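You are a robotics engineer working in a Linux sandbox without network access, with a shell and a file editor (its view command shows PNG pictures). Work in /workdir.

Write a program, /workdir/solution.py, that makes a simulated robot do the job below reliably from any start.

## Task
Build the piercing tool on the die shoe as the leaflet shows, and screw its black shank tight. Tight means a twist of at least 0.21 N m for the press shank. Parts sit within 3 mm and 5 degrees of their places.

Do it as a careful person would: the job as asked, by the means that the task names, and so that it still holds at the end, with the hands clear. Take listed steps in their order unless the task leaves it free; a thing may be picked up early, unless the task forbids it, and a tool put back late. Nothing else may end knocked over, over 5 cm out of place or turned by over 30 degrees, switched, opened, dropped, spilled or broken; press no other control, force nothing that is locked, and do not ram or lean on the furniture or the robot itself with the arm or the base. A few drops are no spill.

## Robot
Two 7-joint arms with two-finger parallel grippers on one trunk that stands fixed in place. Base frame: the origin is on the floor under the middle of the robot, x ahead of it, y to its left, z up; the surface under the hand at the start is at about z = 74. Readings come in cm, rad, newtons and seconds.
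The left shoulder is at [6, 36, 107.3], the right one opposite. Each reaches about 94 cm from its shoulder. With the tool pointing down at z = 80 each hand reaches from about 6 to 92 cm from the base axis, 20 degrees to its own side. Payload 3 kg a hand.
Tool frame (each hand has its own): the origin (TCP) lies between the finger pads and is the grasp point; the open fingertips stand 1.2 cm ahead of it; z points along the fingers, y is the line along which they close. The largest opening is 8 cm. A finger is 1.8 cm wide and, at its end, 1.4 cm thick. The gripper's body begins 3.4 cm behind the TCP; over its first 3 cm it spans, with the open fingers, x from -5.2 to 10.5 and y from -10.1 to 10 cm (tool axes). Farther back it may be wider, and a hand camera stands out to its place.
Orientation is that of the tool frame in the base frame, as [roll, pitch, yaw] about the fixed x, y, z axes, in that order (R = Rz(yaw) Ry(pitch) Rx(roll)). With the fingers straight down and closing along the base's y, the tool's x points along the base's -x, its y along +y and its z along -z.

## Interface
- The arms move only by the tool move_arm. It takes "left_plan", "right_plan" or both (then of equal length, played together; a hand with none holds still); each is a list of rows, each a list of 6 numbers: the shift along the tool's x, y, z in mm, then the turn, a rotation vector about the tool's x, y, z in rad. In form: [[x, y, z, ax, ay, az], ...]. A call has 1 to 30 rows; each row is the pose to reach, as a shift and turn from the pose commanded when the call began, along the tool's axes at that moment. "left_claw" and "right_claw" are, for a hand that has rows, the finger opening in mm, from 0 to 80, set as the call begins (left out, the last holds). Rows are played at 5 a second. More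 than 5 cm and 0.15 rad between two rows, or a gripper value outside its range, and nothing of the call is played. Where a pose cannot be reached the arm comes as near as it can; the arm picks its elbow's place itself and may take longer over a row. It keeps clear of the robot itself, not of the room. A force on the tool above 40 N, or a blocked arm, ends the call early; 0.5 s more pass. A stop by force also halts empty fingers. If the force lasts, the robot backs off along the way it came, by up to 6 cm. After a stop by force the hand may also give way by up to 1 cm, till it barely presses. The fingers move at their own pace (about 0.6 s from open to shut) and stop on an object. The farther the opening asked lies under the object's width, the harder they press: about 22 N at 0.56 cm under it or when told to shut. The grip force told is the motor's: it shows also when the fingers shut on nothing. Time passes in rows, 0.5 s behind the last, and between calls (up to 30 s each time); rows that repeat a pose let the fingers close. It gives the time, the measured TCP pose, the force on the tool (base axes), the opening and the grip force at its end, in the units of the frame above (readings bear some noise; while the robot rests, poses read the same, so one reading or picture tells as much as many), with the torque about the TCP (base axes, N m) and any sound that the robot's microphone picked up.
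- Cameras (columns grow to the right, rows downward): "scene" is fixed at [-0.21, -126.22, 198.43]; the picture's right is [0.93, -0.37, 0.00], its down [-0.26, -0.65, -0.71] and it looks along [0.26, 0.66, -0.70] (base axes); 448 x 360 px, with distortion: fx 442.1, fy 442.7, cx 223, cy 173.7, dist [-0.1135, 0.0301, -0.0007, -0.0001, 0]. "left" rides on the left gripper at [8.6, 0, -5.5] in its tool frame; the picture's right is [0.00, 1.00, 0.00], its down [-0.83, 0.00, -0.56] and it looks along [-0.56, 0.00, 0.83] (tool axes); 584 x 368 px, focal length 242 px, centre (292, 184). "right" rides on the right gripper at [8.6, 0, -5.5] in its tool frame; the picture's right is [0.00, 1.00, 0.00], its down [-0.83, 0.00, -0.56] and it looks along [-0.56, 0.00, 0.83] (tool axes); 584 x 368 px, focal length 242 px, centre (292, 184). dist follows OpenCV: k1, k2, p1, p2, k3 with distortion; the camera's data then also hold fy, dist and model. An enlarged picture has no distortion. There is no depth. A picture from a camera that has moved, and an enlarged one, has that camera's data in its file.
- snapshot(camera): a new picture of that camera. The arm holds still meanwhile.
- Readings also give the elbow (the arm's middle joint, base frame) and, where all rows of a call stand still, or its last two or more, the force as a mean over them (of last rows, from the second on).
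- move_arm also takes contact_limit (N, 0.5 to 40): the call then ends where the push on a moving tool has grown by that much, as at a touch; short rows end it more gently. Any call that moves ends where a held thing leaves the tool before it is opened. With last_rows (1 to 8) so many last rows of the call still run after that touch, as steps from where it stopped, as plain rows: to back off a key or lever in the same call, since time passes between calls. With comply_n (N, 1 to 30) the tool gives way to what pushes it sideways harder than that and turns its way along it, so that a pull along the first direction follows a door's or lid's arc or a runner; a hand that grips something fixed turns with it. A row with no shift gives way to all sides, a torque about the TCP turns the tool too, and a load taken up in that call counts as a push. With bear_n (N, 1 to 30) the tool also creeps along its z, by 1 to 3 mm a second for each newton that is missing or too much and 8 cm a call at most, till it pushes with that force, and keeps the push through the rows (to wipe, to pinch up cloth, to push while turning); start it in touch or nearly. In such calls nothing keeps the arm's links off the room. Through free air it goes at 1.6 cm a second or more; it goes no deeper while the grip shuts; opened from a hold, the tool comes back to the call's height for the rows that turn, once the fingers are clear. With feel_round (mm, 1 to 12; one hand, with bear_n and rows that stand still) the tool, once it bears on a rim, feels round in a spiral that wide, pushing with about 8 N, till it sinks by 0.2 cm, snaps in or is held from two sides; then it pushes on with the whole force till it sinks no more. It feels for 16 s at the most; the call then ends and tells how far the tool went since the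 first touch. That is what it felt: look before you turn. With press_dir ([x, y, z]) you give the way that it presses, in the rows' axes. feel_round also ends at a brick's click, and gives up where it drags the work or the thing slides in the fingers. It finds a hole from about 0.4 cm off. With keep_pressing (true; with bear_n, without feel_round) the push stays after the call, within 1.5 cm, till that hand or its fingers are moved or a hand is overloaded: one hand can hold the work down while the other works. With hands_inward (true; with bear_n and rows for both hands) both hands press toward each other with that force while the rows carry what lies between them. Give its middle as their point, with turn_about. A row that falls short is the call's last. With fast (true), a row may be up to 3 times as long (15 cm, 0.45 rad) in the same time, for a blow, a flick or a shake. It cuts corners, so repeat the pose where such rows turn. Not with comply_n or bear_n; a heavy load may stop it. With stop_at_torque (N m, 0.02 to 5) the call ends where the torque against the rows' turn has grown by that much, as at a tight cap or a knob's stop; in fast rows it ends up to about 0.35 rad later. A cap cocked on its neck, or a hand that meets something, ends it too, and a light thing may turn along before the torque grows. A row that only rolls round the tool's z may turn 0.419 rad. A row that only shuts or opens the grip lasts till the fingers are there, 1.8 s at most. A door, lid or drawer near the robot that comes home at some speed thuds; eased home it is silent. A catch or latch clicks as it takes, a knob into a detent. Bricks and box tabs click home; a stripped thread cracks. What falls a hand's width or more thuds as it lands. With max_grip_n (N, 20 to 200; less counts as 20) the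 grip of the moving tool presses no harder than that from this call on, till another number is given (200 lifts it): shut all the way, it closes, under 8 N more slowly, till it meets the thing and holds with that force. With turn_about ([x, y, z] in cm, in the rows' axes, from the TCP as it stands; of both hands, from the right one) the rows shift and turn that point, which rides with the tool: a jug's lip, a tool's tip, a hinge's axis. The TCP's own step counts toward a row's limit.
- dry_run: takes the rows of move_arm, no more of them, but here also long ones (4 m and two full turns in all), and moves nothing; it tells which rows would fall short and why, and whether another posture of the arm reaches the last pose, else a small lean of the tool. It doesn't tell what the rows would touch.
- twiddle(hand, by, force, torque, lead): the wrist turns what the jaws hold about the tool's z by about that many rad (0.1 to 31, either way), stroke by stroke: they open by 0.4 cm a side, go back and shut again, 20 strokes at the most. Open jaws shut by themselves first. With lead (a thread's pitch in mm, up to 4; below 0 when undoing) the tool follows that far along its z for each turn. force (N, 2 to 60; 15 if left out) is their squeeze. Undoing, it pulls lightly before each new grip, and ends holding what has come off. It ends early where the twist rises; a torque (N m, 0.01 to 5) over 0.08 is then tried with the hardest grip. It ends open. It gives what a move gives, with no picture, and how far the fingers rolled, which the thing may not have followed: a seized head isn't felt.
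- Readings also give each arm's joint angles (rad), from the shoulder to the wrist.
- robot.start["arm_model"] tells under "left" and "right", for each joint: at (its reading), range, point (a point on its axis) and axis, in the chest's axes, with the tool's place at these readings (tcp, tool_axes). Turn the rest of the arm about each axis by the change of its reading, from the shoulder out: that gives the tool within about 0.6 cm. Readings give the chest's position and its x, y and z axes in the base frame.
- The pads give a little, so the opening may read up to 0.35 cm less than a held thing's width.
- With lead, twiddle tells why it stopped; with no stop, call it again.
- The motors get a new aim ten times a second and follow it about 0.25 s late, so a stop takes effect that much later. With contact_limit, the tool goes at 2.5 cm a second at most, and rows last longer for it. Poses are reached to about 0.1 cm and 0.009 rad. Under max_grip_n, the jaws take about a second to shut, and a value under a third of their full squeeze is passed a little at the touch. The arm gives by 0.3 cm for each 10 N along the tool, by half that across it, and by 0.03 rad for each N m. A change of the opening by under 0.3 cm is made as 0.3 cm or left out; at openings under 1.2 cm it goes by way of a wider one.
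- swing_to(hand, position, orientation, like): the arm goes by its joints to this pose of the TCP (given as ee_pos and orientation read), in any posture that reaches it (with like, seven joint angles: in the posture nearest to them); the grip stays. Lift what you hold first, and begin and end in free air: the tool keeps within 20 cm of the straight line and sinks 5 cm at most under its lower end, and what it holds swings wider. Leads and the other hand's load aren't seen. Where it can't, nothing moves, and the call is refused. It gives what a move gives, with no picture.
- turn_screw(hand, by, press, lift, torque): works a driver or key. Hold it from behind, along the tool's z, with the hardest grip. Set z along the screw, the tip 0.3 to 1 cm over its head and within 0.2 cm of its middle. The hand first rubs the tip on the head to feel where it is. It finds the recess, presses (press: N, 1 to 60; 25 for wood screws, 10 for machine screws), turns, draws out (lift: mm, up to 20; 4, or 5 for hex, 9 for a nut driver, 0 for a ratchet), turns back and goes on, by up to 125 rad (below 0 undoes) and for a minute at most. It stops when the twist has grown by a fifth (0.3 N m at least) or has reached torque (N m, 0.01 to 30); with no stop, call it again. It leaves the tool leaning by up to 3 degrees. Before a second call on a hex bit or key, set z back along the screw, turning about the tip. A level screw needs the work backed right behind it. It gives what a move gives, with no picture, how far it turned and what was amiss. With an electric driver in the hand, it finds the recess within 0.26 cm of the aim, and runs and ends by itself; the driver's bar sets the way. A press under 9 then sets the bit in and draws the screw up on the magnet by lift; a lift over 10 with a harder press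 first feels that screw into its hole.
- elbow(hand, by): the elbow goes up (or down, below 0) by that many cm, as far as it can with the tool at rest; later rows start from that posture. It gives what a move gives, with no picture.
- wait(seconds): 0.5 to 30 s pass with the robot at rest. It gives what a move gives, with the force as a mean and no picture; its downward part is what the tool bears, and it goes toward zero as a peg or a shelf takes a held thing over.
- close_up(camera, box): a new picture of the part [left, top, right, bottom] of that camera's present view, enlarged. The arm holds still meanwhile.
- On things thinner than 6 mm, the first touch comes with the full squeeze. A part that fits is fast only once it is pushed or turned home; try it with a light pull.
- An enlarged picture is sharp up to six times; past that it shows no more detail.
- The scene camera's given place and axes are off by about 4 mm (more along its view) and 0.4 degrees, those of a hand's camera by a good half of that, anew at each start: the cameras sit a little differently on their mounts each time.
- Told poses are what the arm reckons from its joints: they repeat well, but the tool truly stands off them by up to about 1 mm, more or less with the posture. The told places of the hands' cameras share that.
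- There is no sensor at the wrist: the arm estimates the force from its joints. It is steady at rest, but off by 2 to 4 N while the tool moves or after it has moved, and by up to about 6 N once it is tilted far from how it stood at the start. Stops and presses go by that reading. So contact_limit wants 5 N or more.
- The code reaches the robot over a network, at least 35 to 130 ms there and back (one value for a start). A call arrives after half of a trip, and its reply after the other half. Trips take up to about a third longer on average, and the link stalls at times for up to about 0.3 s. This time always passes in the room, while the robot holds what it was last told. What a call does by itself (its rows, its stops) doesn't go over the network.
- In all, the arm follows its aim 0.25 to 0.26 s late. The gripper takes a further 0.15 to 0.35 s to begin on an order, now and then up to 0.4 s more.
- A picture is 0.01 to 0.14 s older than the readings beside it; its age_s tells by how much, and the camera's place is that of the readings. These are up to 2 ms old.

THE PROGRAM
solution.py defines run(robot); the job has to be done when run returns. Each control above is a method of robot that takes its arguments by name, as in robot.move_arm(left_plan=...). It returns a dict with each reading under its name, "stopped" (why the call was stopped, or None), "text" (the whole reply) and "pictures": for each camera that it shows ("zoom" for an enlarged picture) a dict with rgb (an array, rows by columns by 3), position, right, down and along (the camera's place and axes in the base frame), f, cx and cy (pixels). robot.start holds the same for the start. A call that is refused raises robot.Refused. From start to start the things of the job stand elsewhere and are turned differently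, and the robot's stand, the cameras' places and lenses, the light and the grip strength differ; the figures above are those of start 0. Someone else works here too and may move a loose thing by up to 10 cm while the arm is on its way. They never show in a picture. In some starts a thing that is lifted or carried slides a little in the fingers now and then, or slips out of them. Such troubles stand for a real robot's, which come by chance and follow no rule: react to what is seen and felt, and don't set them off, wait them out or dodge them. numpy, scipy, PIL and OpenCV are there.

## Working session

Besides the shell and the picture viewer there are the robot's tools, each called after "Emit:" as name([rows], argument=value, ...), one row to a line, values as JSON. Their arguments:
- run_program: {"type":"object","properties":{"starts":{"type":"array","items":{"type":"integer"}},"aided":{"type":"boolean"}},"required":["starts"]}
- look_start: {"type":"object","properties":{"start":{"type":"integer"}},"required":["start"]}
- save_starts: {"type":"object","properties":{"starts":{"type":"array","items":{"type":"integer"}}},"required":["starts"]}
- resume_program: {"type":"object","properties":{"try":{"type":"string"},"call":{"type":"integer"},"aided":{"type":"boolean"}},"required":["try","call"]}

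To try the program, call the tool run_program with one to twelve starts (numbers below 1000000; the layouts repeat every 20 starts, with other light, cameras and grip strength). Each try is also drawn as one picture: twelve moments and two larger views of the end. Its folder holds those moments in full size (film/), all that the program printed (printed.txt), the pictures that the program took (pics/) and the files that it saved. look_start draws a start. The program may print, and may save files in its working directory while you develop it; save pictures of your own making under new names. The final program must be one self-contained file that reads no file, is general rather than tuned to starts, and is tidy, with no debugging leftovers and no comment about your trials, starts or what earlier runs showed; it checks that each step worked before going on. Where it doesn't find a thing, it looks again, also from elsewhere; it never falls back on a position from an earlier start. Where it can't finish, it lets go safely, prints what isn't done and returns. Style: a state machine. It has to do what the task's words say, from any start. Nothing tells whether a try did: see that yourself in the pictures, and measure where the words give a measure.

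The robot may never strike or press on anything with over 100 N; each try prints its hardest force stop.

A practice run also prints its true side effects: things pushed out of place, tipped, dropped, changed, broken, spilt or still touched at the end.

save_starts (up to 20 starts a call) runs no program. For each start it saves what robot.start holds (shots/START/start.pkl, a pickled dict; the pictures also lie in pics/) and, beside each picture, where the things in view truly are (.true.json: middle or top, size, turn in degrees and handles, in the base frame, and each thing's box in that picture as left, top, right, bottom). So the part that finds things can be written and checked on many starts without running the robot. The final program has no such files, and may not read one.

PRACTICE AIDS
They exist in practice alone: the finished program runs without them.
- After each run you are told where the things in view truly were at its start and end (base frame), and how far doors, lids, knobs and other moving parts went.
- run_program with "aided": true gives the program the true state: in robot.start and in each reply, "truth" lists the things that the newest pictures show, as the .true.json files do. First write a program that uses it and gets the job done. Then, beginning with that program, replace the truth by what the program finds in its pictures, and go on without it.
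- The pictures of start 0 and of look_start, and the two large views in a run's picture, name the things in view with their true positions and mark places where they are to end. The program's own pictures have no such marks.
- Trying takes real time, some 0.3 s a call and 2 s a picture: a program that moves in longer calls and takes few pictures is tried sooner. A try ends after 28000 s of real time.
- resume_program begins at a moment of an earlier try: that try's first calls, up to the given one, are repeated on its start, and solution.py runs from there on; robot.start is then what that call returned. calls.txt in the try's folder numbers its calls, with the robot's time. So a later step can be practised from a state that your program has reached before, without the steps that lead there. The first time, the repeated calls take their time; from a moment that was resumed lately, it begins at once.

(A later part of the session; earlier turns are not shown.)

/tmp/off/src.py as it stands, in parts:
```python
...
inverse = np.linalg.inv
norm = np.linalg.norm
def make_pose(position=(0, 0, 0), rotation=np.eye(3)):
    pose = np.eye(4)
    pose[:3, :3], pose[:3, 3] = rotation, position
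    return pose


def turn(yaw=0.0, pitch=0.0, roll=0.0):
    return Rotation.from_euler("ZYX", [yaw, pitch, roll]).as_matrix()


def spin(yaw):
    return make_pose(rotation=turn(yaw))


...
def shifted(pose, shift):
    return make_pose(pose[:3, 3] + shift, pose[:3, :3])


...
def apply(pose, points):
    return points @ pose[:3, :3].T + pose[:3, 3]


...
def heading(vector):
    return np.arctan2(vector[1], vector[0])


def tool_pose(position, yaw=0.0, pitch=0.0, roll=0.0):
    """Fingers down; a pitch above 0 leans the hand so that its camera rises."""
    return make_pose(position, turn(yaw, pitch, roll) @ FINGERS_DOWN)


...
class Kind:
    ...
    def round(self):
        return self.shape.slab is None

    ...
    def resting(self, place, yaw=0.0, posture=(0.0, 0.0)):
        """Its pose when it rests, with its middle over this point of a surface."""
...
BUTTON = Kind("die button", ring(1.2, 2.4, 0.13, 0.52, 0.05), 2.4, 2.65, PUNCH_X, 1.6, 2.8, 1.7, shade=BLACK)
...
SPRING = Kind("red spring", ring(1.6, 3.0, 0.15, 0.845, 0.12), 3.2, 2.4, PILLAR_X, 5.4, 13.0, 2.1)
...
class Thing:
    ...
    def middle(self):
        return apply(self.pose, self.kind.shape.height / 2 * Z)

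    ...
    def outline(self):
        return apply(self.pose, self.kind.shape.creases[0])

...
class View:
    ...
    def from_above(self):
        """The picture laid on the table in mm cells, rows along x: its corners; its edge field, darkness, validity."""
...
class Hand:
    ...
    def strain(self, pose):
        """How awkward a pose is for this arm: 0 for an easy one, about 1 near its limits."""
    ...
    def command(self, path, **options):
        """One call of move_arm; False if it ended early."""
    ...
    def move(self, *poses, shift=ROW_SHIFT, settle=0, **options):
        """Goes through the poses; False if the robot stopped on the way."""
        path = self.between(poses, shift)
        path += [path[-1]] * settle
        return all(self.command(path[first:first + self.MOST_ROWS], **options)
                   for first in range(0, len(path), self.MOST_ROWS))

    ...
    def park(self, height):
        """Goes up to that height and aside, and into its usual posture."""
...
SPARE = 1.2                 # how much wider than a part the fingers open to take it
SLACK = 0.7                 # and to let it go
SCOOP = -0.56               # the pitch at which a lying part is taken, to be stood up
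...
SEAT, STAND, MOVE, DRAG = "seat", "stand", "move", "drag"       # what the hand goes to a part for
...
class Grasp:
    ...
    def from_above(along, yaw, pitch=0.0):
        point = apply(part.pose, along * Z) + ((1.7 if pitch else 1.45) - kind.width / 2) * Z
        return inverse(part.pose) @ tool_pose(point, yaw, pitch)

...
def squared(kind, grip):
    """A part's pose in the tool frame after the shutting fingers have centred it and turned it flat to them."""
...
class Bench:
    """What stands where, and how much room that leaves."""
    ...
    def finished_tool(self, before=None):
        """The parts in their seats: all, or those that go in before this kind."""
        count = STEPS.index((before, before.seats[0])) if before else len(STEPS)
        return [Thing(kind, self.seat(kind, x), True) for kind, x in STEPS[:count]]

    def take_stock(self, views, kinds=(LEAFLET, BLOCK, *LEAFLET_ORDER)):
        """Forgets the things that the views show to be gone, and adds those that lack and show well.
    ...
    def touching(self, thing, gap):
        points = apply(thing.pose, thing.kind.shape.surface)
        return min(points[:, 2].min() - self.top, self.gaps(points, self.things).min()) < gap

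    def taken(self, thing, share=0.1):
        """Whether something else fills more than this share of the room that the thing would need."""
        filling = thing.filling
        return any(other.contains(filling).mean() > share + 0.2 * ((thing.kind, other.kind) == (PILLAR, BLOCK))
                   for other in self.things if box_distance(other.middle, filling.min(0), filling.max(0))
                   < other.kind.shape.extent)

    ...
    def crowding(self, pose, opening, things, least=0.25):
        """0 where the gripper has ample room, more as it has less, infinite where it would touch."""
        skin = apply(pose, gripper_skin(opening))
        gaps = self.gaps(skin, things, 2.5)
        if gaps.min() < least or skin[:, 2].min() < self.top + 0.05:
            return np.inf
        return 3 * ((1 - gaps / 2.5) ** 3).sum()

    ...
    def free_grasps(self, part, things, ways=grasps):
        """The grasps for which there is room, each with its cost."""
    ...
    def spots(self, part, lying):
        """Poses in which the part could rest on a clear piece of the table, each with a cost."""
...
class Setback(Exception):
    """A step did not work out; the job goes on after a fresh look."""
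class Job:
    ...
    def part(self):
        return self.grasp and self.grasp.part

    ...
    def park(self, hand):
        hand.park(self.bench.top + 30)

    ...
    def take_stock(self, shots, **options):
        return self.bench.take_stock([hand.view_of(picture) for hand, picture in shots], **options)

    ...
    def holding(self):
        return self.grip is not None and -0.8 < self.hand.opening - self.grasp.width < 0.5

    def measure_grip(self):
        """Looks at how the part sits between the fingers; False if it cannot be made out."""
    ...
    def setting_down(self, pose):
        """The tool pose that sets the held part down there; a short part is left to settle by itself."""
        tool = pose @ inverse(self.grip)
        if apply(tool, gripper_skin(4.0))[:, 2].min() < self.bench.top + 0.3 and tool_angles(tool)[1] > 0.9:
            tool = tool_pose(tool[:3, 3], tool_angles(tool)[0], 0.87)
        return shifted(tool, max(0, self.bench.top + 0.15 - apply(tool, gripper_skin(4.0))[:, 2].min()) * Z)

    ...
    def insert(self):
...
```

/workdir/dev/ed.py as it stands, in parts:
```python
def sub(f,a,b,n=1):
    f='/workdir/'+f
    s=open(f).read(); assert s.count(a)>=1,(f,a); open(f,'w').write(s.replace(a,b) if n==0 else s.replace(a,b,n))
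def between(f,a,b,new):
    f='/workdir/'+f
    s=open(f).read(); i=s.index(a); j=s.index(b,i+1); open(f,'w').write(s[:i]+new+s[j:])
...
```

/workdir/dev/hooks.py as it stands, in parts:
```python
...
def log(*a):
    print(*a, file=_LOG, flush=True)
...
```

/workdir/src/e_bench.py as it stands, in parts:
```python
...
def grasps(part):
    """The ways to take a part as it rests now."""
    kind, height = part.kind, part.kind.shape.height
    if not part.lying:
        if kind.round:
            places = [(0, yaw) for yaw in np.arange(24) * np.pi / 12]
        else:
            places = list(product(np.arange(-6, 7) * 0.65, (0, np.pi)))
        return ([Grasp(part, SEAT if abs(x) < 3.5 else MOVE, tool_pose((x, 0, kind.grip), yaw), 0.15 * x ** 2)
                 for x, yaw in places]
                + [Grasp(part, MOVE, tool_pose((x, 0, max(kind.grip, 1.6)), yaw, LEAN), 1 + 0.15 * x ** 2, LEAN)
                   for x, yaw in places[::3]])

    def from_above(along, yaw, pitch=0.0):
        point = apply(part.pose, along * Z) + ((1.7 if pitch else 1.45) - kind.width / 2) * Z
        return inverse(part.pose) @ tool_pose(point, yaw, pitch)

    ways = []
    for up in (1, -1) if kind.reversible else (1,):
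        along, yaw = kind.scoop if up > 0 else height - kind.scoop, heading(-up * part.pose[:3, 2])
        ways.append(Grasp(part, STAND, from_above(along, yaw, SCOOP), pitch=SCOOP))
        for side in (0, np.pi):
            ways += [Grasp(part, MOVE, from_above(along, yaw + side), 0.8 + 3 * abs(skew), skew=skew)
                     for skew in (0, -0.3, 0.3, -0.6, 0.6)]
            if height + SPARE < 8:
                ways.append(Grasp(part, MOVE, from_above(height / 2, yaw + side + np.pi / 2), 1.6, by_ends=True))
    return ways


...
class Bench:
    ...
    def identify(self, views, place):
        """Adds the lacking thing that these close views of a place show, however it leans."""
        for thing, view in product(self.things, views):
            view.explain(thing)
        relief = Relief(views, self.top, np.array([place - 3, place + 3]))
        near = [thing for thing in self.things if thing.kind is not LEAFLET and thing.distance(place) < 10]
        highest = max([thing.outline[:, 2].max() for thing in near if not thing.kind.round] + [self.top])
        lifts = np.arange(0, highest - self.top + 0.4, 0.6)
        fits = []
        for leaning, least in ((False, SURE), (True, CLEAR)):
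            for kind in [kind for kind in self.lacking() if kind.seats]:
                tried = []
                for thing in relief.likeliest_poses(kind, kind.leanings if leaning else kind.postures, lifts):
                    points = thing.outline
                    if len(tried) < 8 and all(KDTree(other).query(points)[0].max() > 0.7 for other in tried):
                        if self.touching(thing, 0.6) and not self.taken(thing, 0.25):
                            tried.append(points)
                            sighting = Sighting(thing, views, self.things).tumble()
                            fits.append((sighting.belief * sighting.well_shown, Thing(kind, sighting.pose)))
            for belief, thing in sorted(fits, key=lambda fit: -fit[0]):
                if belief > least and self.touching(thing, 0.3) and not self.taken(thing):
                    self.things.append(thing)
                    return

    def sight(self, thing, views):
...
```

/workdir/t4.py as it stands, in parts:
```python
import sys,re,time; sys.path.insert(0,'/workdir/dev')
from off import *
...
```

```bash
cd /workdir && sed -n 1,300p src/f_*.py
```

```text
# ------------------------------------------------------------------------------------- the job

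TIGHT, TWIST = 0.23, 0.3    # N m: what counts as tight, and what is aimed at; the task asks for 0.21
THREAD_PITCH = 1.5          # mm


class Setback(Exception):
    """A step did not work out; the job goes on after a fresh look."""


class Job:
    """A state machine: each state is a method that returns the next one."""

    MOST_SETBACKS, MOST_PICKS = 12, 16      # in one step of the leaflet

    def __init__(self, robot):
        self.robot = robot
        self.hands = [Hand(robot, "left"), Hand(robot, "right")]
        self.hand = None        # the hand at work; the other one is parked
        self.bench = Bench()
        self.steps = list(STEPS)
        self.grasp = None       # how the part being worked on is taken
        self.grip = None        # its pose in the tool frame, while it is held
        self.spin = 0.0         # the turn about its own axis with which it goes in
        self.shots = []         # the latest wide pictures, each with its hand
        self.doubts = []        # the finds in them that want a closer look
        self.inspected = []     # the places that have had one since
        self.setbacks = []      # what has gone wrong in the present step
        self.tried = []         # the hands and poses with which its parts have been gone for

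    def run(self):
        state = self.survey
        while state:
            state = self.step(state)

    def step(self, state):
        ending = state in (self.give_up, self.finish)
        if len(self.setbacks) > self.MOST_SETBACKS and not ending:
            return self.give_up
        try:
            return state()
        except (Setback, self.robot.Refused) as setback:
            self.setbacks.append(str(setback))
            return None if ending else self.recover

    @property
    def part(self):
        return self.grasp and self.grasp.part

    @property
    def others(self):
        return self.bench.besides(self.part)

    # ---- getting about

    def route(self, goal):
        """Straight up, across as low as the things on the way allow, and straight down to the goal."""
        hand = self.hand
        skin, things, margin, stride = gripper_skin(round(hand.opening))[::2], self.bench.things, 8.0, 4.0
        if self.grip is not None:
            skin, things = np.r_[skin, apply(self.grip, self.part.kind.shape.surface)], self.others
            margin, stride = 2.5, 3.0
        stops = [hand.aim, raised_to(goal, hand.aim[2, 3])]
        if norm((stops[1] - stops[0])[:2, 3]) > 12:     # the long way is made well out from the robot
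            stops[1:1] = [shifted(pose, max(0, 36 - pose[0, 3]) * X) for pose in stops]
        path = [hand.aim] + hand.between(stops[1:], stride)
        heights = np.array([self.bench.clear_height(pose, skin, things, margin) for pose in path])
        heights[[0, -1]] = np.maximum(heights[[0, -1]], (hand.aim[2, 3], goal[2, 3]))
        apart = abs(np.subtract.outer(np.arange(len(path)), np.arange(len(path))))
        heights = (heights - 2.5 * np.maximum(0, apart - 1)).max(1)
        return [raised_to(pose, height) for pose, height in zip(path, heights)] + [goal]

    def go(self, *poses, **options):
        arrived = self.hand.move(*poses, **options)
        if self.grip is not None and not self.holding():
            raise Setback(f"the {self.part.kind.name} slipped out")
        if not arrived:
            raise Setback("the arm was stopped on its way")

    def travel(self, goal):
        self.go(*self.route(goal), settle=1)

    def reaches(self, *poses):
        """Whether the hand gets through these poses, and could then go a little lower and lean a little more."""
        beyond = tool_pose(poses[-1][:3, 3] - Z, *tool_angles(poses[-1]) * (1, 1.1, 1))
        return self.hand.reaches([*self.route(poses[0]), *poses[1:], beyond])

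    def park(self, hand):
        hand.park(self.bench.top + 30)

    def rise(self, height, **options):
        """Goes straight up, if the TCP is less high than that over the table."""
        aim = self.hand.aim
        return self.hand.move(raised_to(aim, max(aim[2, 3], self.bench.top + height)), **options)

    def use(self, hand):
        if self.hand not in (None, hand):
            self.park(self.hand)
        self.hand = hand
        if hand.shoe is not None:
            correction = hand.shoe @ inverse(self.bench.shoe.pose)
            for thing in self.bench.things:
                thing.pose = correction @ thing.pose
            self.bench.top = hand.shoe[2, 3]

    # ---- looking

    def shoot_from(self, x, y, pitch, height, target=None):
        """A picture from a camera at that place: of the table, the fingers cut off, or of the target."""
        hand = self.hand
        leaning = tool_pose((0, 0, 0), 0, pitch)
        hand.move(shifted(leaning, (x, y, self.bench.top + height) - apply(leaning, hand.mount[:3, 3])), settle=2)
        return hand, hand.picture(hand.box_round(target.outline, 4.5) if target else (110, 20, 474, 250))

    def look_round(self, point, target=None):
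        """Pictures from three sides of a point."""
        self.rise(26)
        x = np.clip(point[0] - 4, 36, self.bench.shoe.pose[0, 3] + 6)
        return [self.shoot_from(x + dx, point[1] + self.hand.sign * dy, pitch, 34, target)
                for dx, dy, pitch in ((-4, -9, 0.35), (5, 0, 0.42), (-4, 9, 0.3))]

    def sweep(self):
        """Pictures of the whole table, from other places after each setback."""
        shots = []
        aside, height = (0, 6, -6)[len(self.setbacks) % 3], (40, 36)[len(self.setbacks) % 2]
        stations = [(33, 0.42), (44, 0.25), (53, 0.08)]
        for hand in sorted(self.hands, key=lambda hand: hand is not self.hand):
            self.use(hand)
            self.rise(30)
            shots += [self.shoot_from(x, hand.sign * 36 + aside, pitch, height) for x, pitch in stations]
            shots += [self.shoot_from(x, hand.sign * 12 + aside, pitch, height) for x, pitch in stations[::-1]]
        return shots

    def take_stock(self, shots, **options):
        return self.bench.take_stock([hand.view_of(picture) for hand, picture in shots], **options)

    def survey(self):
        for hand in self.hands:
            self.park(hand)
            hand.shoe = None
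        self.bench = Bench()
        self.shots = self.sweep()
        self.take_stock(self.shots, kinds=[SHOE])
        if not self.bench.all_of(SHOE):
            raise Setback("the die shoe was not found")
        return self.calibrate

    def calibrate(self):
        """Each hand looks at the shoe's holes from several sides, to learn where its camera truly sits."""
        for hand in sorted(self.hands, key=lambda hand: hand is not self.hand):
            self.use(hand)
            shoe, shots = self.bench.shoe.pose, []
            for yaw, pitch, height in ((0, 0.55, 18), (-1.6, 0, 17), (0, 0, 12), (1.1, 0, 17), (0, -0.2, 17)):
                pose = tool_pose(shoe[:3, 3] + height * Z, hand.bearing(shoe) + hand.sign * yaw, pitch)
                hand.move(pose, settle=3)
                for side in (-1, 1):
                    holes = apply(shoe, np.array([(side * x, 0, 2.8) for x in (PUNCH_X[1], PILLAR_X[1])]))
                    shots.append((hand.picture(hand.box_round(holes, 2.0)), hand.pose))
            if not hand.calibrate(shots, shoe):
                raise Setback("the die shoe could not be measured")
            self.bench.shoe.pose, self.bench.top = hand.shoe, hand.shoe[2, 3]
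        return self.find_parts

    def find_parts(self):
        self.doubts, self.inspected = self.take_stock(self.shots), []
        return self.inspect

    def inspect(self):
        """Looks closely at the likeliest place of a thing that still lacks."""
        bench = self.bench
        if not bench.lacking():
            return self.next_step
        doubts = [thing for thing in self.doubts if thing.kind in bench.lacking() and not bench.taken(thing)
                  and all(norm(thing.middle - place) > 2.5 for place in self.inspected)]
        if not doubts or len(self.inspected) >= 4 + 2 * len(bench.lacking()) + len(self.setbacks):
            return self.search
        place = doubts[0].middle
        self.inspected.append(place)
        self.use(min(self.hands, key=lambda hand: hand.strain(tool_pose(place)) + (hand is not self.hand)))
        self.hand.set_fingers(8)
        bench.identify([hand.view_of(picture) for hand, picture in self.look_round(place, doubts[0])], place)
        return self.inspect

    def search(self):
        self.setbacks.append(f"the {self.bench.lacking()[0].name} was not found")
        self.shots = self.sweep()
        return self.find_parts

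    def look_at(self, thing):
        """Close views of a thing from where the hand is."""
        if thing.kind.round:
            return [self.hand.look(thing.outline, 1.2)]
        along = thing.kind.shape.creases[0, :, 0]
        return [self.hand.look(thing.outline[side * along > -1], 0.8) for side in (-1, 1)]

    def measure(self, thing, reach):
        """Looks closely at a loose thing and updates its pose."""
        sighting = Sighting(thing, self.look_at(thing), self.bench.besides(thing))
        turns = thing.lying or not thing.kind.round
        sighting.search([X, Y], reach, Z, turns * reach / thing.kind.shape.extent)
        lean = 0.02 if thing.kind is PILLAR else 0.002
        sighting.refine([0.3, 0.3, 0.03, lean, lean, 0.05 * turns])
        if sighting.score < SEEN:
            raise Setback(f"the {thing.kind.name} is not where it was")
        thing.pose = sighting.pose

    def holding(self):
        return self.grip is not None and -0.8 < self.hand.opening - self.grasp.width < 0.5

    def measure_grip(self):
        """Looks at how the part sits between the fingers; False if it cannot be made out."""
        hand, kind = self.hand, self.part.kind
        squash = np.diag([1, min(1, (hand.opening + 0.1) / self.grasp.width) if kind is SPRING else 1, 1, 1])

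        def fit(view, pose, reach, swing):
            across, closing, along = view.tool[:3, :3].T
            sighting = Sighting(Thing(kind, pose), [view]).search([across, along], reach, closing, swing)
            return sighting.refine([0.2, 0.03, 0.2, 0.005, 0.05, 0.005], view.tool)

        fits = []
        for reach, swing in ((0.8, 0.1), (2.4, 0.6)):
            view = hand.look(Thing(kind, hand.pose @ self.grip).outline, reach + 0.2)
            rough = fit(view, view.tool @ squash @ self.grip, reach, swing).pose
            sight = (rough[:3, 3] - view.eye) / norm(rough[:3, 3] - view.eye)
            for depth in (0, -0.3, 0.3, -0.6, 0.6):
                sighting = fit(view, shifted(rough, depth * sight), 0.15, 0.02)
                fits.append((sighting.score, inverse(view.tool @ squash) @ sighting.pose))
            score, grip = max(fits, key=lambda entry: entry[0])
            if score > SURE:
                break
        if score > SEEN:
            self.grip = grip
        return score > SEEN

    # ---- picking

    def next_step(self):
        if not self.steps:
            return self.finish
        if self.bench.area is None:
            places = np.array([thing.middle[:2] for thing in self.bench.things if thing.kind is not LEAFLET])
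            self.bench.area = places.min(0), places.max(0)
        kind = self.steps[0][0]
        if len(self.tried) >= self.MOST_PICKS:
            self.setbacks.append(f"the {kind.name} could not be got into a good grip")
            return self.give_up
        parts = [part for part in self.bench.all_of(kind) if part.loose]
        for step in self.steps[:len(parts)]:
            for part in parts:
                offset = (part.pose - self.bench.seat(*step))[:3, 3]
                if norm(offset[:2]) < 0.5 and not part.lying:
                    self.steps.sort(key=lambda other: other != step)
                    self.grasp = Grasp(part, SEAT, tool_pose(kind.grip * Z))
                    return self.resume
        if self.steps[0] == (PILLAR, PILLAR_X[0]):
            for part in self.bench.things:
                if part.loose and part.kind is not PILLAR and self.bench.will_be_hemmed_in(part):
                    if self.choose([part], MOVE):
                        return self.approach
        if self.choose(parts) or self.choose(self.in_the_way(parts[0]), MOVE) or self.choose(parts, DRAG):
            return self.approach
        raise Setback(f"there is no way to take the {kind.name}")

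    def resume(self):
        """Goes on with a part that was found in or over its seat."""
        part, seat = self.part, self.seat()
        self.use(min(self.hands, key=lambda hand: hand.strain(tool_pose(seat[:3, 3]))))
        if self.engaged(part.pose):
            return self.press
        if part.kind is SHANK:
            return self.screw
        if part.pose[2, 3] < seat[2, 3] + 0.5 and len(self.setbacks) < 3:
            self.hand.set_fingers(8)
            self.travel(tool_pose(np.r_[seat[:2, 3], self.bench.top + 21], (0.8, -0.8)[len(self.setbacks) % 2]))
            return self.check
        if self.choose([part]):
            return self.approach
        raise Setback(f"there is no way to take the {part.kind.name}")

    def in_the_way(self, part):
        """The loose things without which there would be room to take this part."""
        return [thing for thing in self.bench.besides(part) if thing.loose and thing.distance(part.middle) < 14
                and self.bench.free_grasps(part, self.bench.besides(part, thing))]

    def choose(self, parts, aim=None):
        """Settles on a hand and a grasp for one of these parts; False if there is none."""
        options = []
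        for part in parts:
            for grasp in self.bench.free_grasps(part, self.bench.besides(part), touches if aim == DRAG else grasps):
                if aim and grasp.aim == SEAT:
                    grasp.aim = aim
                for hand in self.hands:
                    cost = grasp.cost + hand.strain(grasp.pose) + 0.25 * (hand is not self.hand)
                    cost += sum(1.5 for other, pose in self.tried
                                if other is hand and np.allclose(pose, grasp.pose, atol=0.3))
                    if grasp.aim == SEAT:
                        cost += hand.strain(tool_pose(self.seat()[:3, 3]))
                    options.append((cost, hand, grasp))
        for _, hand, grasp in sorted(options, key=lambda option: option[0])[:200]:
            self.use(hand)
```

```bash
cd /workdir && sed -n 300,600p src/f_*.py; cat dev/hooks.py dev/drops.py dev/noscrew.py dev/ed.py
```

```text
            self.use(hand)
            if self.reaches(self.lookout(grasp), shifted(grasp.pose, 4.5 * Z), grasp.pose):
                self.grasp = grasp
                self.tried.append((hand, grasp.pose))
                return True
        return False

    def lookout(self, grasp):
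        """The pose over a grasp from which the part is first measured."""
        x, y, z = grasp.pose[:3, 3]
        return tool_pose((x, y, max(self.bench.top + 15, z + 7)), tool_angles(grasp.pose)[0], max(0, grasp.pitch))

    def approach(self):
        self.hand.set_fingers(self.grasp.opening)
        self.travel(self.lookout(self.grasp))
        self.measure(self.part, 1.0)
        return self.drag if self.grasp.aim == DRAG else self.take

    def drag(self):
        """Draws a part that no finger fits beside into the open, with the fingertips on its top."""
        hand, part, pose = self.hand, self.part, self.grasp.pose
        shift = self.bench.way_out(self.grasp)
        if shift is None:
            raise Setback(f"the {part.kind.name} is boxed in")
        self.go(shifted(pose, Z))
        hand.move(shifted(pose, -0.45 * Z), shift=0.25, settle=1)
        self.go(shifted(hand.aim, shift), shift=0.5)
        part.pose = shifted(part.pose, shift)
        self.go(shifted(hand.aim, 3 * Z), raised_to(hand.aim, self.bench.top + 17.5), settle=1)
        return self.next_step

    def take(self):
        hand, part = self.hand, self.part
        self.go(shifted(self.grasp.pose, 4.5 * Z), settle=1)
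        self.measure(part, 0.5)
        pose = self.grasp.pose
        self.go(shifted(pose, 3 * Z))
        self.go(pose, shift=0.5, contact_limit=12)
        hand.set_fingers(0, max_grip_n=20 if part.kind is SPRING else 200)
        self.grip = squared(part.kind, inverse(hand.pose @ spin(-self.grasp.skew)) @ part.pose)
        self.go(shifted(hand.aim, 3.5 * Z), shift=0.8)
        return self.carry if self.grasp.aim == SEAT else self.put_down

    # ---- putting

    def let_go(self):
        hand = self.hand
        hand.set_fingers(self.grasp.width + SLACK)
        self.grip = None
        back = hand.pose @ make_pose(-2 * Z)
        self.go(back, raised_to(back, max(self.bench.top + 17.5, back[2, 3] + 4)), shift=2.5, settle=1)

    def put_down(self):
        """Sets the part down where it can be taken well: upright if it was scooped up, else as it was."""
        hand, part, bench = self.hand, self.part, self.bench
        if self.grasp.aim != STAND:     # a scooped part shows the camera its end alone
            self.measure_grip()
        lying = part.lying and self.grasp.aim != STAND
        if self.grasp.aim == STAND and self.grip[0, 2] < 0:
            self.grip = self.grip @ make_pose(part.kind.shape.height * Z, turn(0, np.pi))
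        options = []
        for cost, pose in bench.spots(part, lying):
            cost += hand.strain(pose @ inverse(self.grip))
            if lying:
                cost += hand.strain(tool_pose(pose[:3, 3], heading(-pose[:3, 2]), SCOOP))
            options.append((cost, pose))
        rated = []
        for cost, pose in sorted(options, key=lambda option: option[0])[:400]:
            tool = self.setting_down(pose)
            cost += bench.crowding(tool, self.grasp.width + SLACK, self.others, 0.8)
            if cost < np.inf:
                later = bench.free_grasps(Thing(part.kind, pose), self.others + bench.finished_tool(part.kind))
                rated.append((cost + min([grasp.cost for grasp in later if grasp.aim != MOVE] + [9]), tool, pose))
            if len(rated) == 25:
                break
        for _, tool, pose in sorted(rated, key=lambda option: option[0]):
            if self.reaches(tool):
                self.travel(shifted(tool, 1.2 * Z))
                hand.move(shifted(tool, -0.18 * Z), shift=0.25, contact_limit=8)
                part.pose = pose
                self.let_go()
                return self.next_step
        raise Setback(f"there is no room to put the {part.kind.name} down")

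    def setting_down(self, pose):
        """The tool pose that sets the held part down there; a short part is left to settle by itself."""
        tool = pose @ inverse(self.grip)
        if apply(tool, gripper_skin(4.0))[:, 2].min() < self.bench.top + 0.3 and tool_angles(tool)[1] > 0.9:
            tool = tool_pose(tool[:3, 3], tool_angles(tool)[0], 0.87)
        return shifted(tool, max(0, self.bench.top + 0.15 - apply(tool, gripper_skin(4.0))[:, 2].min()) * Z)

    def seat(self):
        """Where the part of the present step belongs."""
        kind, x = self.steps[0]
        seat = self.bench.seat(kind, x)
        if kind in (PUNCH, SHANK):
            seat[:2, 3] += (self.bench.all_of(HOLDER)[0].pose - self.bench.shoe.pose)[:2, 3]
        return seat

    def home(self):
        """The tool pose in which the held part sits in its seat."""
        return self.seat() @ spin(self.spin) @ inverse(self.grip)

    def entry(self):
        """The tool pose in which the held part first meets its hole or pillar."""
        return shifted(self.home(), (self.part.kind.entry - self.part.kind.seat) * Z)

    def carry(self):
        hand, kind, bench = self.hand, self.part.kind, self.bench
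        options = []
        for self.spin in np.arange(24) * np.pi / 12 if kind.round else (0, np.pi):
            pose = bench.lowest_clear(self.home(), kind, self.others)
            cost = bench.crowding(pose, kind.width + SLACK, self.others, 0.2) + hand.strain(pose) + pose[2, 3]
            if cost < np.inf and abs(tool_angles(pose)[1]) < 0.25:
                options.append((cost + 0.3 * abs(tool_angles(pose)[0]), self.spin, pose))
        for _, self.spin, pose in sorted(options, key=lambda option: option[0]):
            over = shifted(self.entry(), 2.0 * Z)
            if self.reaches(over, pose):
                self.travel(over)
                return self.line_up
        return self.put_down

    def line_up(self):
        """Brings the part just over its hole or pillar."""
        before = self.grip
        if not self.measure_grip():
            raise Setback(f"the {self.part.kind.name} is not seen in the fingers")
        slide = as_step(self.grip @ inverse(before))
        if norm(slide[:3]) > 0.5 or norm(slide[3:]) > 0.06:
            self.setbacks.append(f"the {self.part.kind.name} slides in the fingers")
            return self.carry
        self.go(shifted(self.entry(), 1.1 * Z))
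        self.go(shifted(self.entry(), 0.4 * Z))
        return self.set_on if self.part.kind is SHANK else self.insert

    def depth(self, pose):
        """How far the part of the present step, in this pose, is in its hole or on its pillar."""
        kind = self.part.kind
        return self.seat()[2, 3] + kind.entry - kind.seat - pose[2, 3]

    def engaged(self, pose):
        """Whether a part with a tight fit stands straight and deep enough to be pressed home."""
        return pose[2, 2] > np.cos(0.08) and self.depth(pose) > {BUTTON: 0.42, PILLAR: 1.2}.get(self.part.kind, np.inf)

    def insert(self):
        hand, part = self.hand, self.part
        end = self.bench.lowest_clear(self.home(), part.kind, self.others)
        hand.move(end, shift=0.2 if part.kind is BUTTON else 0.35, contact_limit=8 if part.kind is BUTTON else 12)
        held = hand.pose @ self.grip
        if part.kind is BUTTON and self.depth(held) > 0.05 and not self.engaged(held):      # caught on its chamfer
            hand.command([hand.aim] * 2, bear_n=14, feel_round=2)
            self.measure_grip()
            held = hand.pose @ self.grip
        if not self.holding():
            raise Setback(f"the {part.kind.name} slipped out")
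        tight, short = self.engaged(held), hand.pose[2, 3] - end[2, 3]
        if not tight and (short > 0.4 or part.kind is BUTTON):
            return self.back_off
        part.pose = self.seat()
        self.let_go()
        return self.press if tight and held[2, 3] > part.pose[2, 3] + 0.1 else self.check

    def back_off(self):
        """Lifts a part that did not go in, to line it up anew; every other time it is gripped anew, too."""
        self.go(raised_to(self.hand.aim, self.entry()[2, 3] + 2.0), shift=0.8, settle=1)
        self.setbacks.append(f"the {self.part.kind.name} does not go in")
        return self.line_up if len(self.setbacks) % 3 else self.put_down

    def press(self):
        """Pushes a tight part home with the shut fingertips, slowly, since it creeps in."""
        hand, part = self.hand, self.part
        top = apply(self.seat(), part.kind.shape.height * Z)
        home = tool_pose(top + FINGERTIP * Z, tool_angles(hand.aim)[0])
        hand.set_fingers(0)
        self.travel(shifted(home, 1.5 * Z))
        hand.move(shifted(home, 0.3 * Z), shift=0.15, settle=2)
        for _ in range(16):
            force, short = np.array(hand.read("ft_force")), hand.pose[2, 3] - home[2, 3]
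            if norm(force) > (20 if short < 0.08 else 34) or short < -0.4 or hand.reading["stopped"]:
                break
            yielding = 0.012 * (force - np.clip(force, -3, 3))[:2]
            hand.move(shifted(hand.aim, np.r_[yielding, -0.18 if short > 0.25 and force[2] < 25 else -0.12]), settle=3)
        self.go(shifted(home, 2 * Z), raised_to(home, max(self.bench.top + 17.5, home[2, 3] + 4)), settle=1)
        hand.set_fingers(part.kind.width + SLACK)
        if abs(short) > 0.2:
            raise Setback(f"the {part.kind.name} could not be pressed home")
        return self.check

    def height_over_seat(self):
        """Looks for the part in or over its seat and updates its pose."""
        part = self.part
        seat = Thing(part.kind, self.seat())
        sighting = Sighting(seat, self.look_at(seat), self.others).search([Z], 2.0).search([X, Y, Z], 0.15)
        sighting.refine([0.05, 0.05, 0.2, 0.01, 0.01, 0.005 * (not part.kind.round)])
        if sighting.score < SEEN:
            raise Setback(f"the {part.kind.name} is not in its place")
        part.pose = sighting.pose
        return part.pose[2, 3] - seat.pose[2, 3]

    def check(self):
        if self.height_over_seat() > 0.3:
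            raise Setback(f"the {self.part.kind.name} is not home")
        self.part.built_in = True
        self.steps.pop(0)
        self.setbacks, self.tried = [], []
        return self.next_step

    # ---- screwing

    def set_on(self):
        """Sets the shank on its stud."""
        hand, entry = self.hand, self.entry()
        hand.move(shifted(entry, -1.3 * Z), shift=0.15, contact_limit=7)
        if entry[2, 3] - hand.pose[2, 3] < 0.3 or not self.holding():
            return self.back_off
        self.part.pose = raised_to(self.seat(), (hand.pose @ self.grip)[2, 3])
        return self.screw

    def straddle(self):
        """Puts the open fingers round the shank on its stud, with the tool's axis along the thread."""
        hand = self.hand
        pose = tool_pose(np.r_[self.seat()[:2, 3], self.part.pose[2, 3] + SHANK.grip], tool_angles(hand.aim)[0])
        hand.set_fingers(SHANK.width + SPARE)
        self.grip = None
        if norm((pose - hand.pose)[:3, 3]) > 2:
            self.travel(shifted(pose, 3 * Z))
        self.go(pose, shift=0.5, contact_limit=12, settle=1)

    def twiddle(self, way, torque):
        """Turns the shank in or out; returns the twist at which that ended, 0 if it still ran freely."""
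        hand = self.hand
        hand.note(self.robot.twiddle(hand=hand.side, by=31 * way, force=22, torque=torque, lead=THREAD_PITCH * way))
        if "rose to the torque" in hand.reading["text"]:
            return torque
        slip = re.search(r"at about ([0-9.]+) N m", hand.reading["text"])
        return float(slip[1]) if slip else 0.0

    def screw(self):
        """Turns the shank in until the twist has been felt twice."""
        self.straddle()
        felt = 0
        for _ in range(6):
            felt += felt < 2 and self.twiddle(1, TWIST) > TIGHT
        self.let_go()
        if self.height_over_seat() > 0.3 and felt:
            return self.unscrew
        if felt < 2:
            raise Setback("the press shank did not get tight")
        return self.check

    def unscrew(self):
        """Takes a shank off again that jammed before it was home."""
        self.straddle()
        self.twiddle(-1, 2 * TWIST)
        self.grip = inverse(tool_pose(SHANK.grip * Z))
        self.go(shifted(self.hand.aim, 1.5 * Z), shift=0.5, contact_limit=10)
        raise Setback("the press shank jammed on its thread")

    # ---- when something goes wrong

    def recover(self):
        """Gets the hand clear and takes a fresh look round the place where it was."""
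        hand, bench = self.hand, self.bench
        if any(hand.shoe is None for hand in self.hands):
            return self.survey
        if self.holding():
            self.hand.move(shifted(hand.aim, 1.5 * Z), shift=1.0)
            return self.put_down
        if self.grasp:
            hand.set_fingers(max(hand.opening, self.grasp.opening))
            bench.things = [thing for thing in bench.things if thing is not self.part or thing.built_in]
        self.grasp = self.grip = None
        self.shots = self.look_round(hand.pose[:3, 3])
        return self.find_parts

    def give_up(self):
        print("Not done:", ", ".join(kind.name for kind, _ in self.steps), "-", self.setbacks[-1])
        if self.holding():
            self.hand.move(raised_to(self.hand.aim, self.bench.top + 1.5), shift=0.4, contact_limit=8)
            self.let_go()
        return self.finish

    def finish(self):
        self.park(self.hand)


def run(robot):
    Job(robot).run()


# ======================================================================= dev hooks
import pickle, time, traceback, sys
np.set_printoptions(precision=2, suppress=True, linewidth=200)
_LOG = open('log.txt', 'w')
_SIGHT = []
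def log(*a):
    print(*a, file=_LOG, flush=True)
def _fmt(T):
    return f"{T[:3,3]} rv{Rotation.from_matrix(T[:3,:3]).as_rotvec()*100}"
class Spy:
    def __init__(s, robot):
        s.r = robot; s.start = robot.start; s.Refused = robot.Refused; s.n = 0; s.truth = robot.start.get('truth'); s.t = 0
    def __getattr__(s, name):
        f = getattr(s.r, name)
        def call(**k):
            try: o = f(**k)
            except s.Refused as e: log('REFUSED', name, e); print('refused', e); s.n += 1; raise
            s.n += 1
            if o.get('truth'): s.truth = o['truth']
            s.t = o.get('time', s.t)
            side = k.get('hand') or ('left' if 'left_plan' in k else 'right')
            opts = {a: b for a, b in k.items() if not a.endswith('_plan')}
            if name == 'dry_run':
                if 'every row' not in o['text']: log(f'    #{s.n} dry {side}', o['text'][:150])
            elif name in ('close_up', 'snapshot'):
                for p in o['pictures'].values(): p['n'] = s.n; p['truth'] = o.get('truth')
            else:
                extra = [l for l in o['text'].split('\n') if not l.startswith(('time', 'left_', 'right_', 'chest', 'stops so far', 'left joints', 'right joints'))]
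                extra = [l.replace('; the commanded pose now lies on the row\'s line, as far along as the tool got', '').replace('the force on the tool changed by as much as was asked', 'contact') for l in extra]
                T = make_pose(o[side + '_ee_pos'], Rotation.from_euler('xyz', o[side + '_orientation']).as_matrix())
                log(f"    #{s.n} {o['time']:.0f}s {name if name!='move_arm' else ''} {side[0]} {opts or ''} p{T[:3,3]} a{tool_angles(T)*(1,100,100)} F{np.array(o[side+'_ft_force'])} T{np.array(o[side+'_torque'])} o{o[side+'_opening']} g{o[side+'_gripper_force']} el{o[side+'_elbow'][2]:.0f}", *extra)
            return o
        return call
_refine = Sighting.refine
def refine(self, spread, frame=None):
    before = self.__dict__.get('first')
    out = _refine(self, spread, frame)
    if sys._getframe(1).f_code.co_name not in ('calibrate', 'fit'):
        d = self.pose[:3, 3] - self.first[:3, 3]
        rv = Rotation.from_matrix(self.pose[:3, :3] @ inverse(self.first[:3, :3])).as_rotvec()
        log(f"  SEE {sys._getframe(1).f_code.co_name} {self.kind.name} sc {self.score:.2f} n {[e.shape[1] for _, e in self.shown]} at {self.pose[:3,3]} d {d} r {rv*100}")
        for k, (v, e) in enumerate(self.shown[:2]):
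            im = v.rgb[:, :, ::-1].copy()
            for u in v.project(apply(self.pose, e[0])): cv2.circle(im, tuple(np.round(u * 16).astype(int)), 14, (0, 255, 0), -1, cv2.LINE_AA, 4)
            cv2.putText(im, f"{JOB.robot.n} {sys._getframe(1).f_code.co_name} {self.score:.2f}", (3, 18), 0, .6, (255, 255, 0), 2)
            cv2.imwrite(f'fit_{JOB.robot.n:04d}_{k}.jpg', im)
    return out
Sighting.refine = refine
_sinit = Sighting.__init__
def sinit(self, thing, *a, **k):
    self.first = thing.pose; _sinit(self, thing, *a, **k)
Sighting.__init__ = sinit
_cal = Hand.calibrate
def cal(self, *a):
    ok = _cal(self, *a); log('CAL', self.side, ok, 'mount', self.mount[:3, 3], 'off', self.offset, 'lens', _fmt(self.lens), 'shoe', _fmt(self.shoe) if ok else None); return ok
Hand.calibrate = cal
_mg = Job.measure_grip
def mg(self, *a):
    g = self.grip.copy(); ok = _mg(self, *a)
    log('  GRIP', self.grip[:3, 3], 'was', g[:3, 3], 'turn', Rotation.from_matrix(self.grip[:3, :3] @ g[:3, :3].T).as_rotvec() * 100)
    return ok
Job.measure_grip = mg
_view_of = Hand.view_of
VIEWS = []
def view_of(self, picture):
    v = _view_of(self, picture); VIEWS.append((picture.get('n'), self.side, v.camera, v.tool, v.opening, v.focal, v.centre)); return v
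Hand.view_of = view_of
NAMES = {'guide pillar': PILLAR, 'die button': BUTTON, 'bronze pillar collar': COLLAR, 'red rubber spring': SPRING, 'piercing punch': PUNCH, 'yellow stripper plate': STRIPPER,
         'punch plate': HOLDER, 'blue top plate': TOP, 'press shank': SHANK, 'die shoe': SHOE, 'pillar block': BLOCK, 'leaflet': LEAFLET}
def true_thing(t):
    k = NAMES[t['name']]; yaw = np.radians(t['yaw'])
    if k is LEAFLET:
        R = turn(yaw, 0, np.radians(60)); foot = np.array([t['centre'][0], t['centre'][1], 74]) - turn(yaw) @ (0, 9.65, 0)
        return Thing(k, make_pose(foot + R @ (0, 15.3, -8), R))
    R = turn(yaw, np.radians(t['tilt']))
    return Thing(k, make_pose(np.array(t['centre']) - R[:, 2] * k.shape.height / 2, R))
import io, base64, zlib
RESUME = None
class _P(pickle.Pickler):
    def persistent_id(s, o):
        if isinstance(o, Kind): return ('g', [k for k, v in globals().items() if v is o][0])
        if isinstance(o, Spy): return ('robot',)
        if isinstance(o, type) and globals().get(o.__name__) is o and o.__module__ == Job.__module__: return ('g', o.__name__)
        if isinstance(o, np.ndarray) and o.size > 100000: return ('zeros', o.shape)
class _U(pickle.Unpickler):
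    def persistent_load(s, p):
        return globals()[p[1]] if p[0] == 'g' else s.robot if p[0] == 'robot' else np.zeros(p[1], np.uint8)
SNAPS = {}
def snap(job, state):
    b = io.BytesIO(); _P(b, 4).dump((job, state.__name__)); SNAPS.setdefault(job.robot.n, zlib.compress(b.getvalue()))
def run(robot):
    global JOB
    spy = Spy(robot)
    if RESUME:
        u = _U(io.BytesIO(zlib.decompress(base64.b64decode(RESUME[1])))); u.robot = spy; spy.n = RESUME[0]
        job, name = u.load(); state = getattr(job, name)
        spy.start = {**job.hands[0].reading, **robot.start, 'pictures': {h.side: h.whole_view for h in job.hands}}
        for k, v in Job(spy).__dict__.items(): job.__dict__.setdefault(k, v)
        for h in job.hands:
            for k, v in Hand(spy, h.side).__dict__.items(): h.__dict__.setdefault(k, v)
            if 'left_ee_pos' in robot.start: h.reading = robot.start
    else:
        job = Job(spy); state = job.survey
    JOB = job
    t0 = time.time()
    try:
        while state:
            log(f'STATE {state.__name__} {job.part.kind.name + " " + job.grasp.aim if job.part else ""} #{job.robot.n} real {time.time()-t0:.0f} cpu {time.process_time():.0f}')
            snap(job, state)
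            if STOP and STOP(job, state): break
            state = job.step(state) if hasattr(job, 'step') else state()
    except Exception as e:
        log(traceback.format_exc()); print('FAILED', repr(e))
    pickle.dump(VIEWS, open('views.pkl', 'wb')); pickle.dump(SNAPS, open('snaps.pkl', 'wb'))
_ts = Bench.take_stock
def ts(self, *a, **k):
    before = list(self.things); d = _ts(self, *a, **k)
    nm = lambda t: f"{t.kind.name.split()[-1]}{'L' * bool(t.lying)}{t.middle.round(1).tolist()}".replace(' ', '')
    if before[1:]: log('  STOCK gone', *[nm(t) for t in before if t not in self.things], 'new', *[nm(t) for t in self.things if t not in before], 'doubts', *[nm(t) for t in d[:4]])
    return d
Bench.take_stock = ts
STOP = lambda job, state: len(job.setbacks) > 5
_Sinit = Setback.__init__
def _si(self, *a): _Sinit(self, *a); log('SETBACK', *a); print('setback', JOB.robot.n, *a)
Setback.__init__ = _si

# practice only: lets go of some parts on their way, to exercise the recovery
_rng, _dropped, _travel = None, set(), Job.travel
DROP_P = 0.5
def travel(self, goal):
    global _rng
    _rng = _rng or np.random.default_rng(int(abs(self.bench.area[0][1]) * 1000))
    if sys._getframe(1).f_code.co_name == 'carry' and len(self.steps) not in _dropped:
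        _dropped.add(len(self.steps))
        if _rng.random() < DROP_P:
            hand = self.hand; path = hand.between(self.route(goal))
            k = int(np.clip(_rng.integers(2, 8) if _rng.random() < 0.8 else _rng.integers(2, max(3, len(path))), 1, min(29, len(path) - 2)))
            hand.command(path[:k]); hand.command(path[k:k + 2], **{f'{hand.side}_claw': 10 * self.grasp.width + 10})
            hand.set_fingers(0); log('  DROP', self.part.kind.name, hand.pose[:3, 3])
            raise Setback(f"the {self.part.kind.name} was dropped")
    _travel(self, goal)
Job.travel = travel
_STOP = STOP
STOP = lambda job, state: _STOP(job, state) or state.__name__ == 'screw'
def sub(f,a,b,n=1):
    f='/workdir/'+f
    s=open(f).read(); assert s.count(a)>=1,(f,a); open(f,'w').write(s.replace(a,b) if n==0 else s.replace(a,b,n))
def between(f,a,b,new):
    f='/workdir/'+f
    s=open(f).read(); i=s.index(a); j=s.index(b,i+1); open(f,'w').write(s[:i]+new+s[j:])
A,B,C,D,E,F=['src/'+n for n in ('a_geometry.py','b_vision.py','c_finder.py','d_hand.py','e_bench.py','f_job.py')]
```

```bash
cd /workdir && cp -r src src_ctx6 && cat > /tmp/e1.py <<'EOF'
import sys; sys.path.insert(0,'/workdir/dev')
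from ed import *
# identify: rest on the table
sub(E,'''                if belief > least and self.touching(thing, 0.3) and not self.taken(thing):
                    self.things.append(thing)
                    return
''','''                thing.pose = shifted(thing.pose, max(0, self.top - thing.outline[:, 2].min()) * Z)
                if belief > least and self.touching(thing, 0.3) and not self.taken(thing):
                    self.things.append(thing)
                    return
''')
# lying parts
sub(E,'''    if not part.lying:
        if kind.round:''','''    if not (part.lying and kind.round):
        if kind.round:''')
sub(E,'''        ways.append(Grasp(part, STAND, from_above(along, yaw, SCOOP), pitch=SCOOP))
        for side in (0, np.pi):
            ways += [Grasp(part, MOVE, from_above(along, yaw + side), 0.8 + 3 * abs(skew), skew=skew)
                     for skew in (0, -0.3, 0.3, -0.6, 0.6)]
            if height + SPARE < 8:
                ways.append(Grasp(part, MOVE, from_above(height / 2, yaw + side + np.pi / 2), 1.6, by_ends=True))
''','''        if abs(part.pose[2, 2]) < 0.25:
            ways.append(Grasp(part, STAND, from_above(along, yaw, SCOOP), pitch=SCOOP))
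        for side in (0, np.pi):
            ways += [Grasp(part, MOVE, from_above(along, yaw + side), 2.0 + 3 * abs(skew), skew=skew)
                     for skew in (0, -0.3, 0.3, -0.6, 0.6)[:1 if kind is SPRING else None]]
            if height + SPARE < 8:
                ways.append(Grasp(part, MOVE, from_above(height / 2, yaw + side + np.pi / 2), 2.8, by_ends=True))
''')
# insert
sub(F,'''            hand.command([hand.aim] * 2, bear_n=14, feel_round=2)
            self.measure_grip()
''','''            hand.command([hand.aim] * 2, bear_n=14, feel_round=2)
''')
sub(F,'''        return self.press if tight and held[2, 3] > part.pose[2, 3] + 0.1 else self.check
''','''        return self.press if part.kind is BUTTON or tight and held[2, 3] > part.pose[2, 3] + 0.1 else self.check
''')
# take: check the hold before lifting
sub(F,'''        self.grip = squared(part.kind, inverse(hand.pose @ spin(-self.grasp.skew)) @ part.pose)
''','''        self.grip = squared(part.kind, inverse(hand.pose @ spin(-self.grasp.skew)) @ part.pose)
        if not self.holding():
            raise Setback(f"the fingers missed the {part.kind.name}")
''')
# put_down
between(F,'''        if self.grasp.aim != STAND:     # a scooped''','''        for _, tool, pose in sorted(rated''','''        if not part.lying:      # a lying part shows the camera little but its end
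            self.measure_grip()
        lying = part.lying and self.grasp.aim != STAND
        if self.grasp.aim == STAND and self.grip[0, 2] < 0:
            self.grip = self.grip @ make_pose(part.kind.shape.height * Z, turn(0, np.pi))
        options = []
        for cost, pose in bench.spots(part, lying):
            cost += hand.strain(pose @ inverse(self.grip))
            cost += sum(0.5 for _, before in self.tried if norm((pose - before)[:2, 3]) < 6)
            if lying:
                cost += hand.strain(tool_pose(pose[:3, 3], heading(-pose[:3, 2]), SCOOP))
            options.append((cost, pose))
        rated = []
        for cost, pose in sorted(options, key=lambda option: option[0])[:400]:
            tool = self.setting_down(pose)
            cost += bench.crowding(tool, self.grasp.width + SLACK, self.others, 0.8)
            if cost < np.inf:
                later = bench.free_grasps(Thing(part.kind, pose), self.others + bench.finished_tool(part.kind))
                cost += min([grasp.cost + hand.strain(grasp.pose) for grasp in later if grasp.aim != MOVE] + [9])
                rated.append((cost, tool, pose))
            if len(rated) == 25:
                break
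''')
# shoot_from
sub(F,'''        hand.move(shifted(leaning, (x, y, self.bench.top + height) - apply(leaning, hand.mount[:3, 3])), settle=2)
''','''        station = shifted(leaning, (x, y, self.bench.top + height) - apply(leaning, hand.mount[:3, 3]))
        if not hand.move(station, settle=2):
            self.park(hand)
            hand.move(station, settle=2)
''')
# the place where a part was lost
sub(F,'''        self.doubts, self.inspected = self.take_stock(self.shots), []
''','''        self.doubts, self.inspected = self.take_stock(self.shots), []
        self.doubts[1:1] = self.lost
''')
sub(F,'''        self.inspected = []     # the places that have had one since
''','''        self.inspected = []     # the places that have had one since
        self.lost = []          # the part that went missing, where it was last known to be
''')
sub(F,'''            bench.things = [thing for thing in bench.things if thing is not self.part or thing.built_in]
''','''            bench.things = [thing for thing in bench.things if thing is not self.part or thing.built_in]
            below = np.r_[hand.pose[:2, 3], bench.top + 1]
            self.lost = [self.part if self.grip is None else Thing(self.part.kind, self.part.kind.resting(below))]
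''')
sub('dev/hooks.py','''STOP = lambda job, state: len(job.setbacks) > 5''','''_id = Bench.identify
def idf(self, views, place):
    before = list(self.things); _id(self, views, place)
    log('  IDENT', place.round(1), *[f"{t.kind.name} {t.middle.round(1)} axis {t.pose[:3, 2]}" for t in self.things if t not in before])
Bench.identify = idf
STOP = lambda job, state: len(job.setbacks) > 6''')
EOF
python3 /tmp/e1.py && ./mk.sh dev/noscrew.py dev/drops.py && cat sm.sh f.sh lg.sh res.sh
```

```text
1895 solution.py
#!/bin/bash
# sm.sh RUN... : one-line story of each run
for r in "$@"; do for d in /workdir/runs/$r*; do echo -n "$(basename $d): "; awk '/^STATE take/{a=$0; sub(/ #.*/,"",a); n=split(a,w," "); printf "%s%s ", substr(w[n-1],1,4), (w[n]=="seat"?"":"(" w[n] ")")} /^STATE (press|resume|unscrew|give_up|finish|drag|back_off)/{printf "<%s> ", $2} /^SETBACK/{sub(/SETBACK the /,""); printf "[%s #%s] ", $0, c} /^Traceback/{printf "CRASH "} /^ *#[0-9]+/{c=substr($1,2)} /^STATE (inspect|search)/{printf "%s ", substr($2,1,1)} END{print ""}' $d/log.txt; done; done
f () 
{ 
    ./lg.sh $1 $2 $3 260 | grep -v "dry " | sed -E "s/ el[0-9]+//; s/ real [0-9]+ cpu [0-9]+//; s/ \((left|right) hand\)//; s/'//g; s/[0-9]+s //; s/ r \[.*//" | cut -c1-150
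}
#!/bin/bash
# lg.sh RUN lo hi : log lines between call numbers
awk -v lo=$2 -v hi=$3 '{ if (match($0,/#[0-9]+/)) n=substr($0,RSTART+1,RLENGTH-1)+0; if (n>=lo && n<=hi) print }' /workdir/runs/$1*/log.txt | sed -e 's/ T\[[^]]*\]//' -e 's/  */ /g' | sed -e 's/ stops so far.*at [0-9]* N//' | cut -c1-${4:-200}
#!/bin/bash
# usage: res.sh TRY CALL [dev files]: builds solution.py that resumes from that state snapshot
cd /workdir; t=$1; c=$2; shift; shift
./mk.sh "$@"
python3 - "$t" "$c" <<'PY' >> solution.py
import pickle,base64,sys,glob
d=glob.glob(f'runs/{sys.argv[1]}*')[0]
s=pickle.load(open(d+'/snaps.pkl','rb')); c=int(sys.argv[2])
print(f"RESUME = ({c}, {base64.b64encode(s[c])!r})")
PY
```

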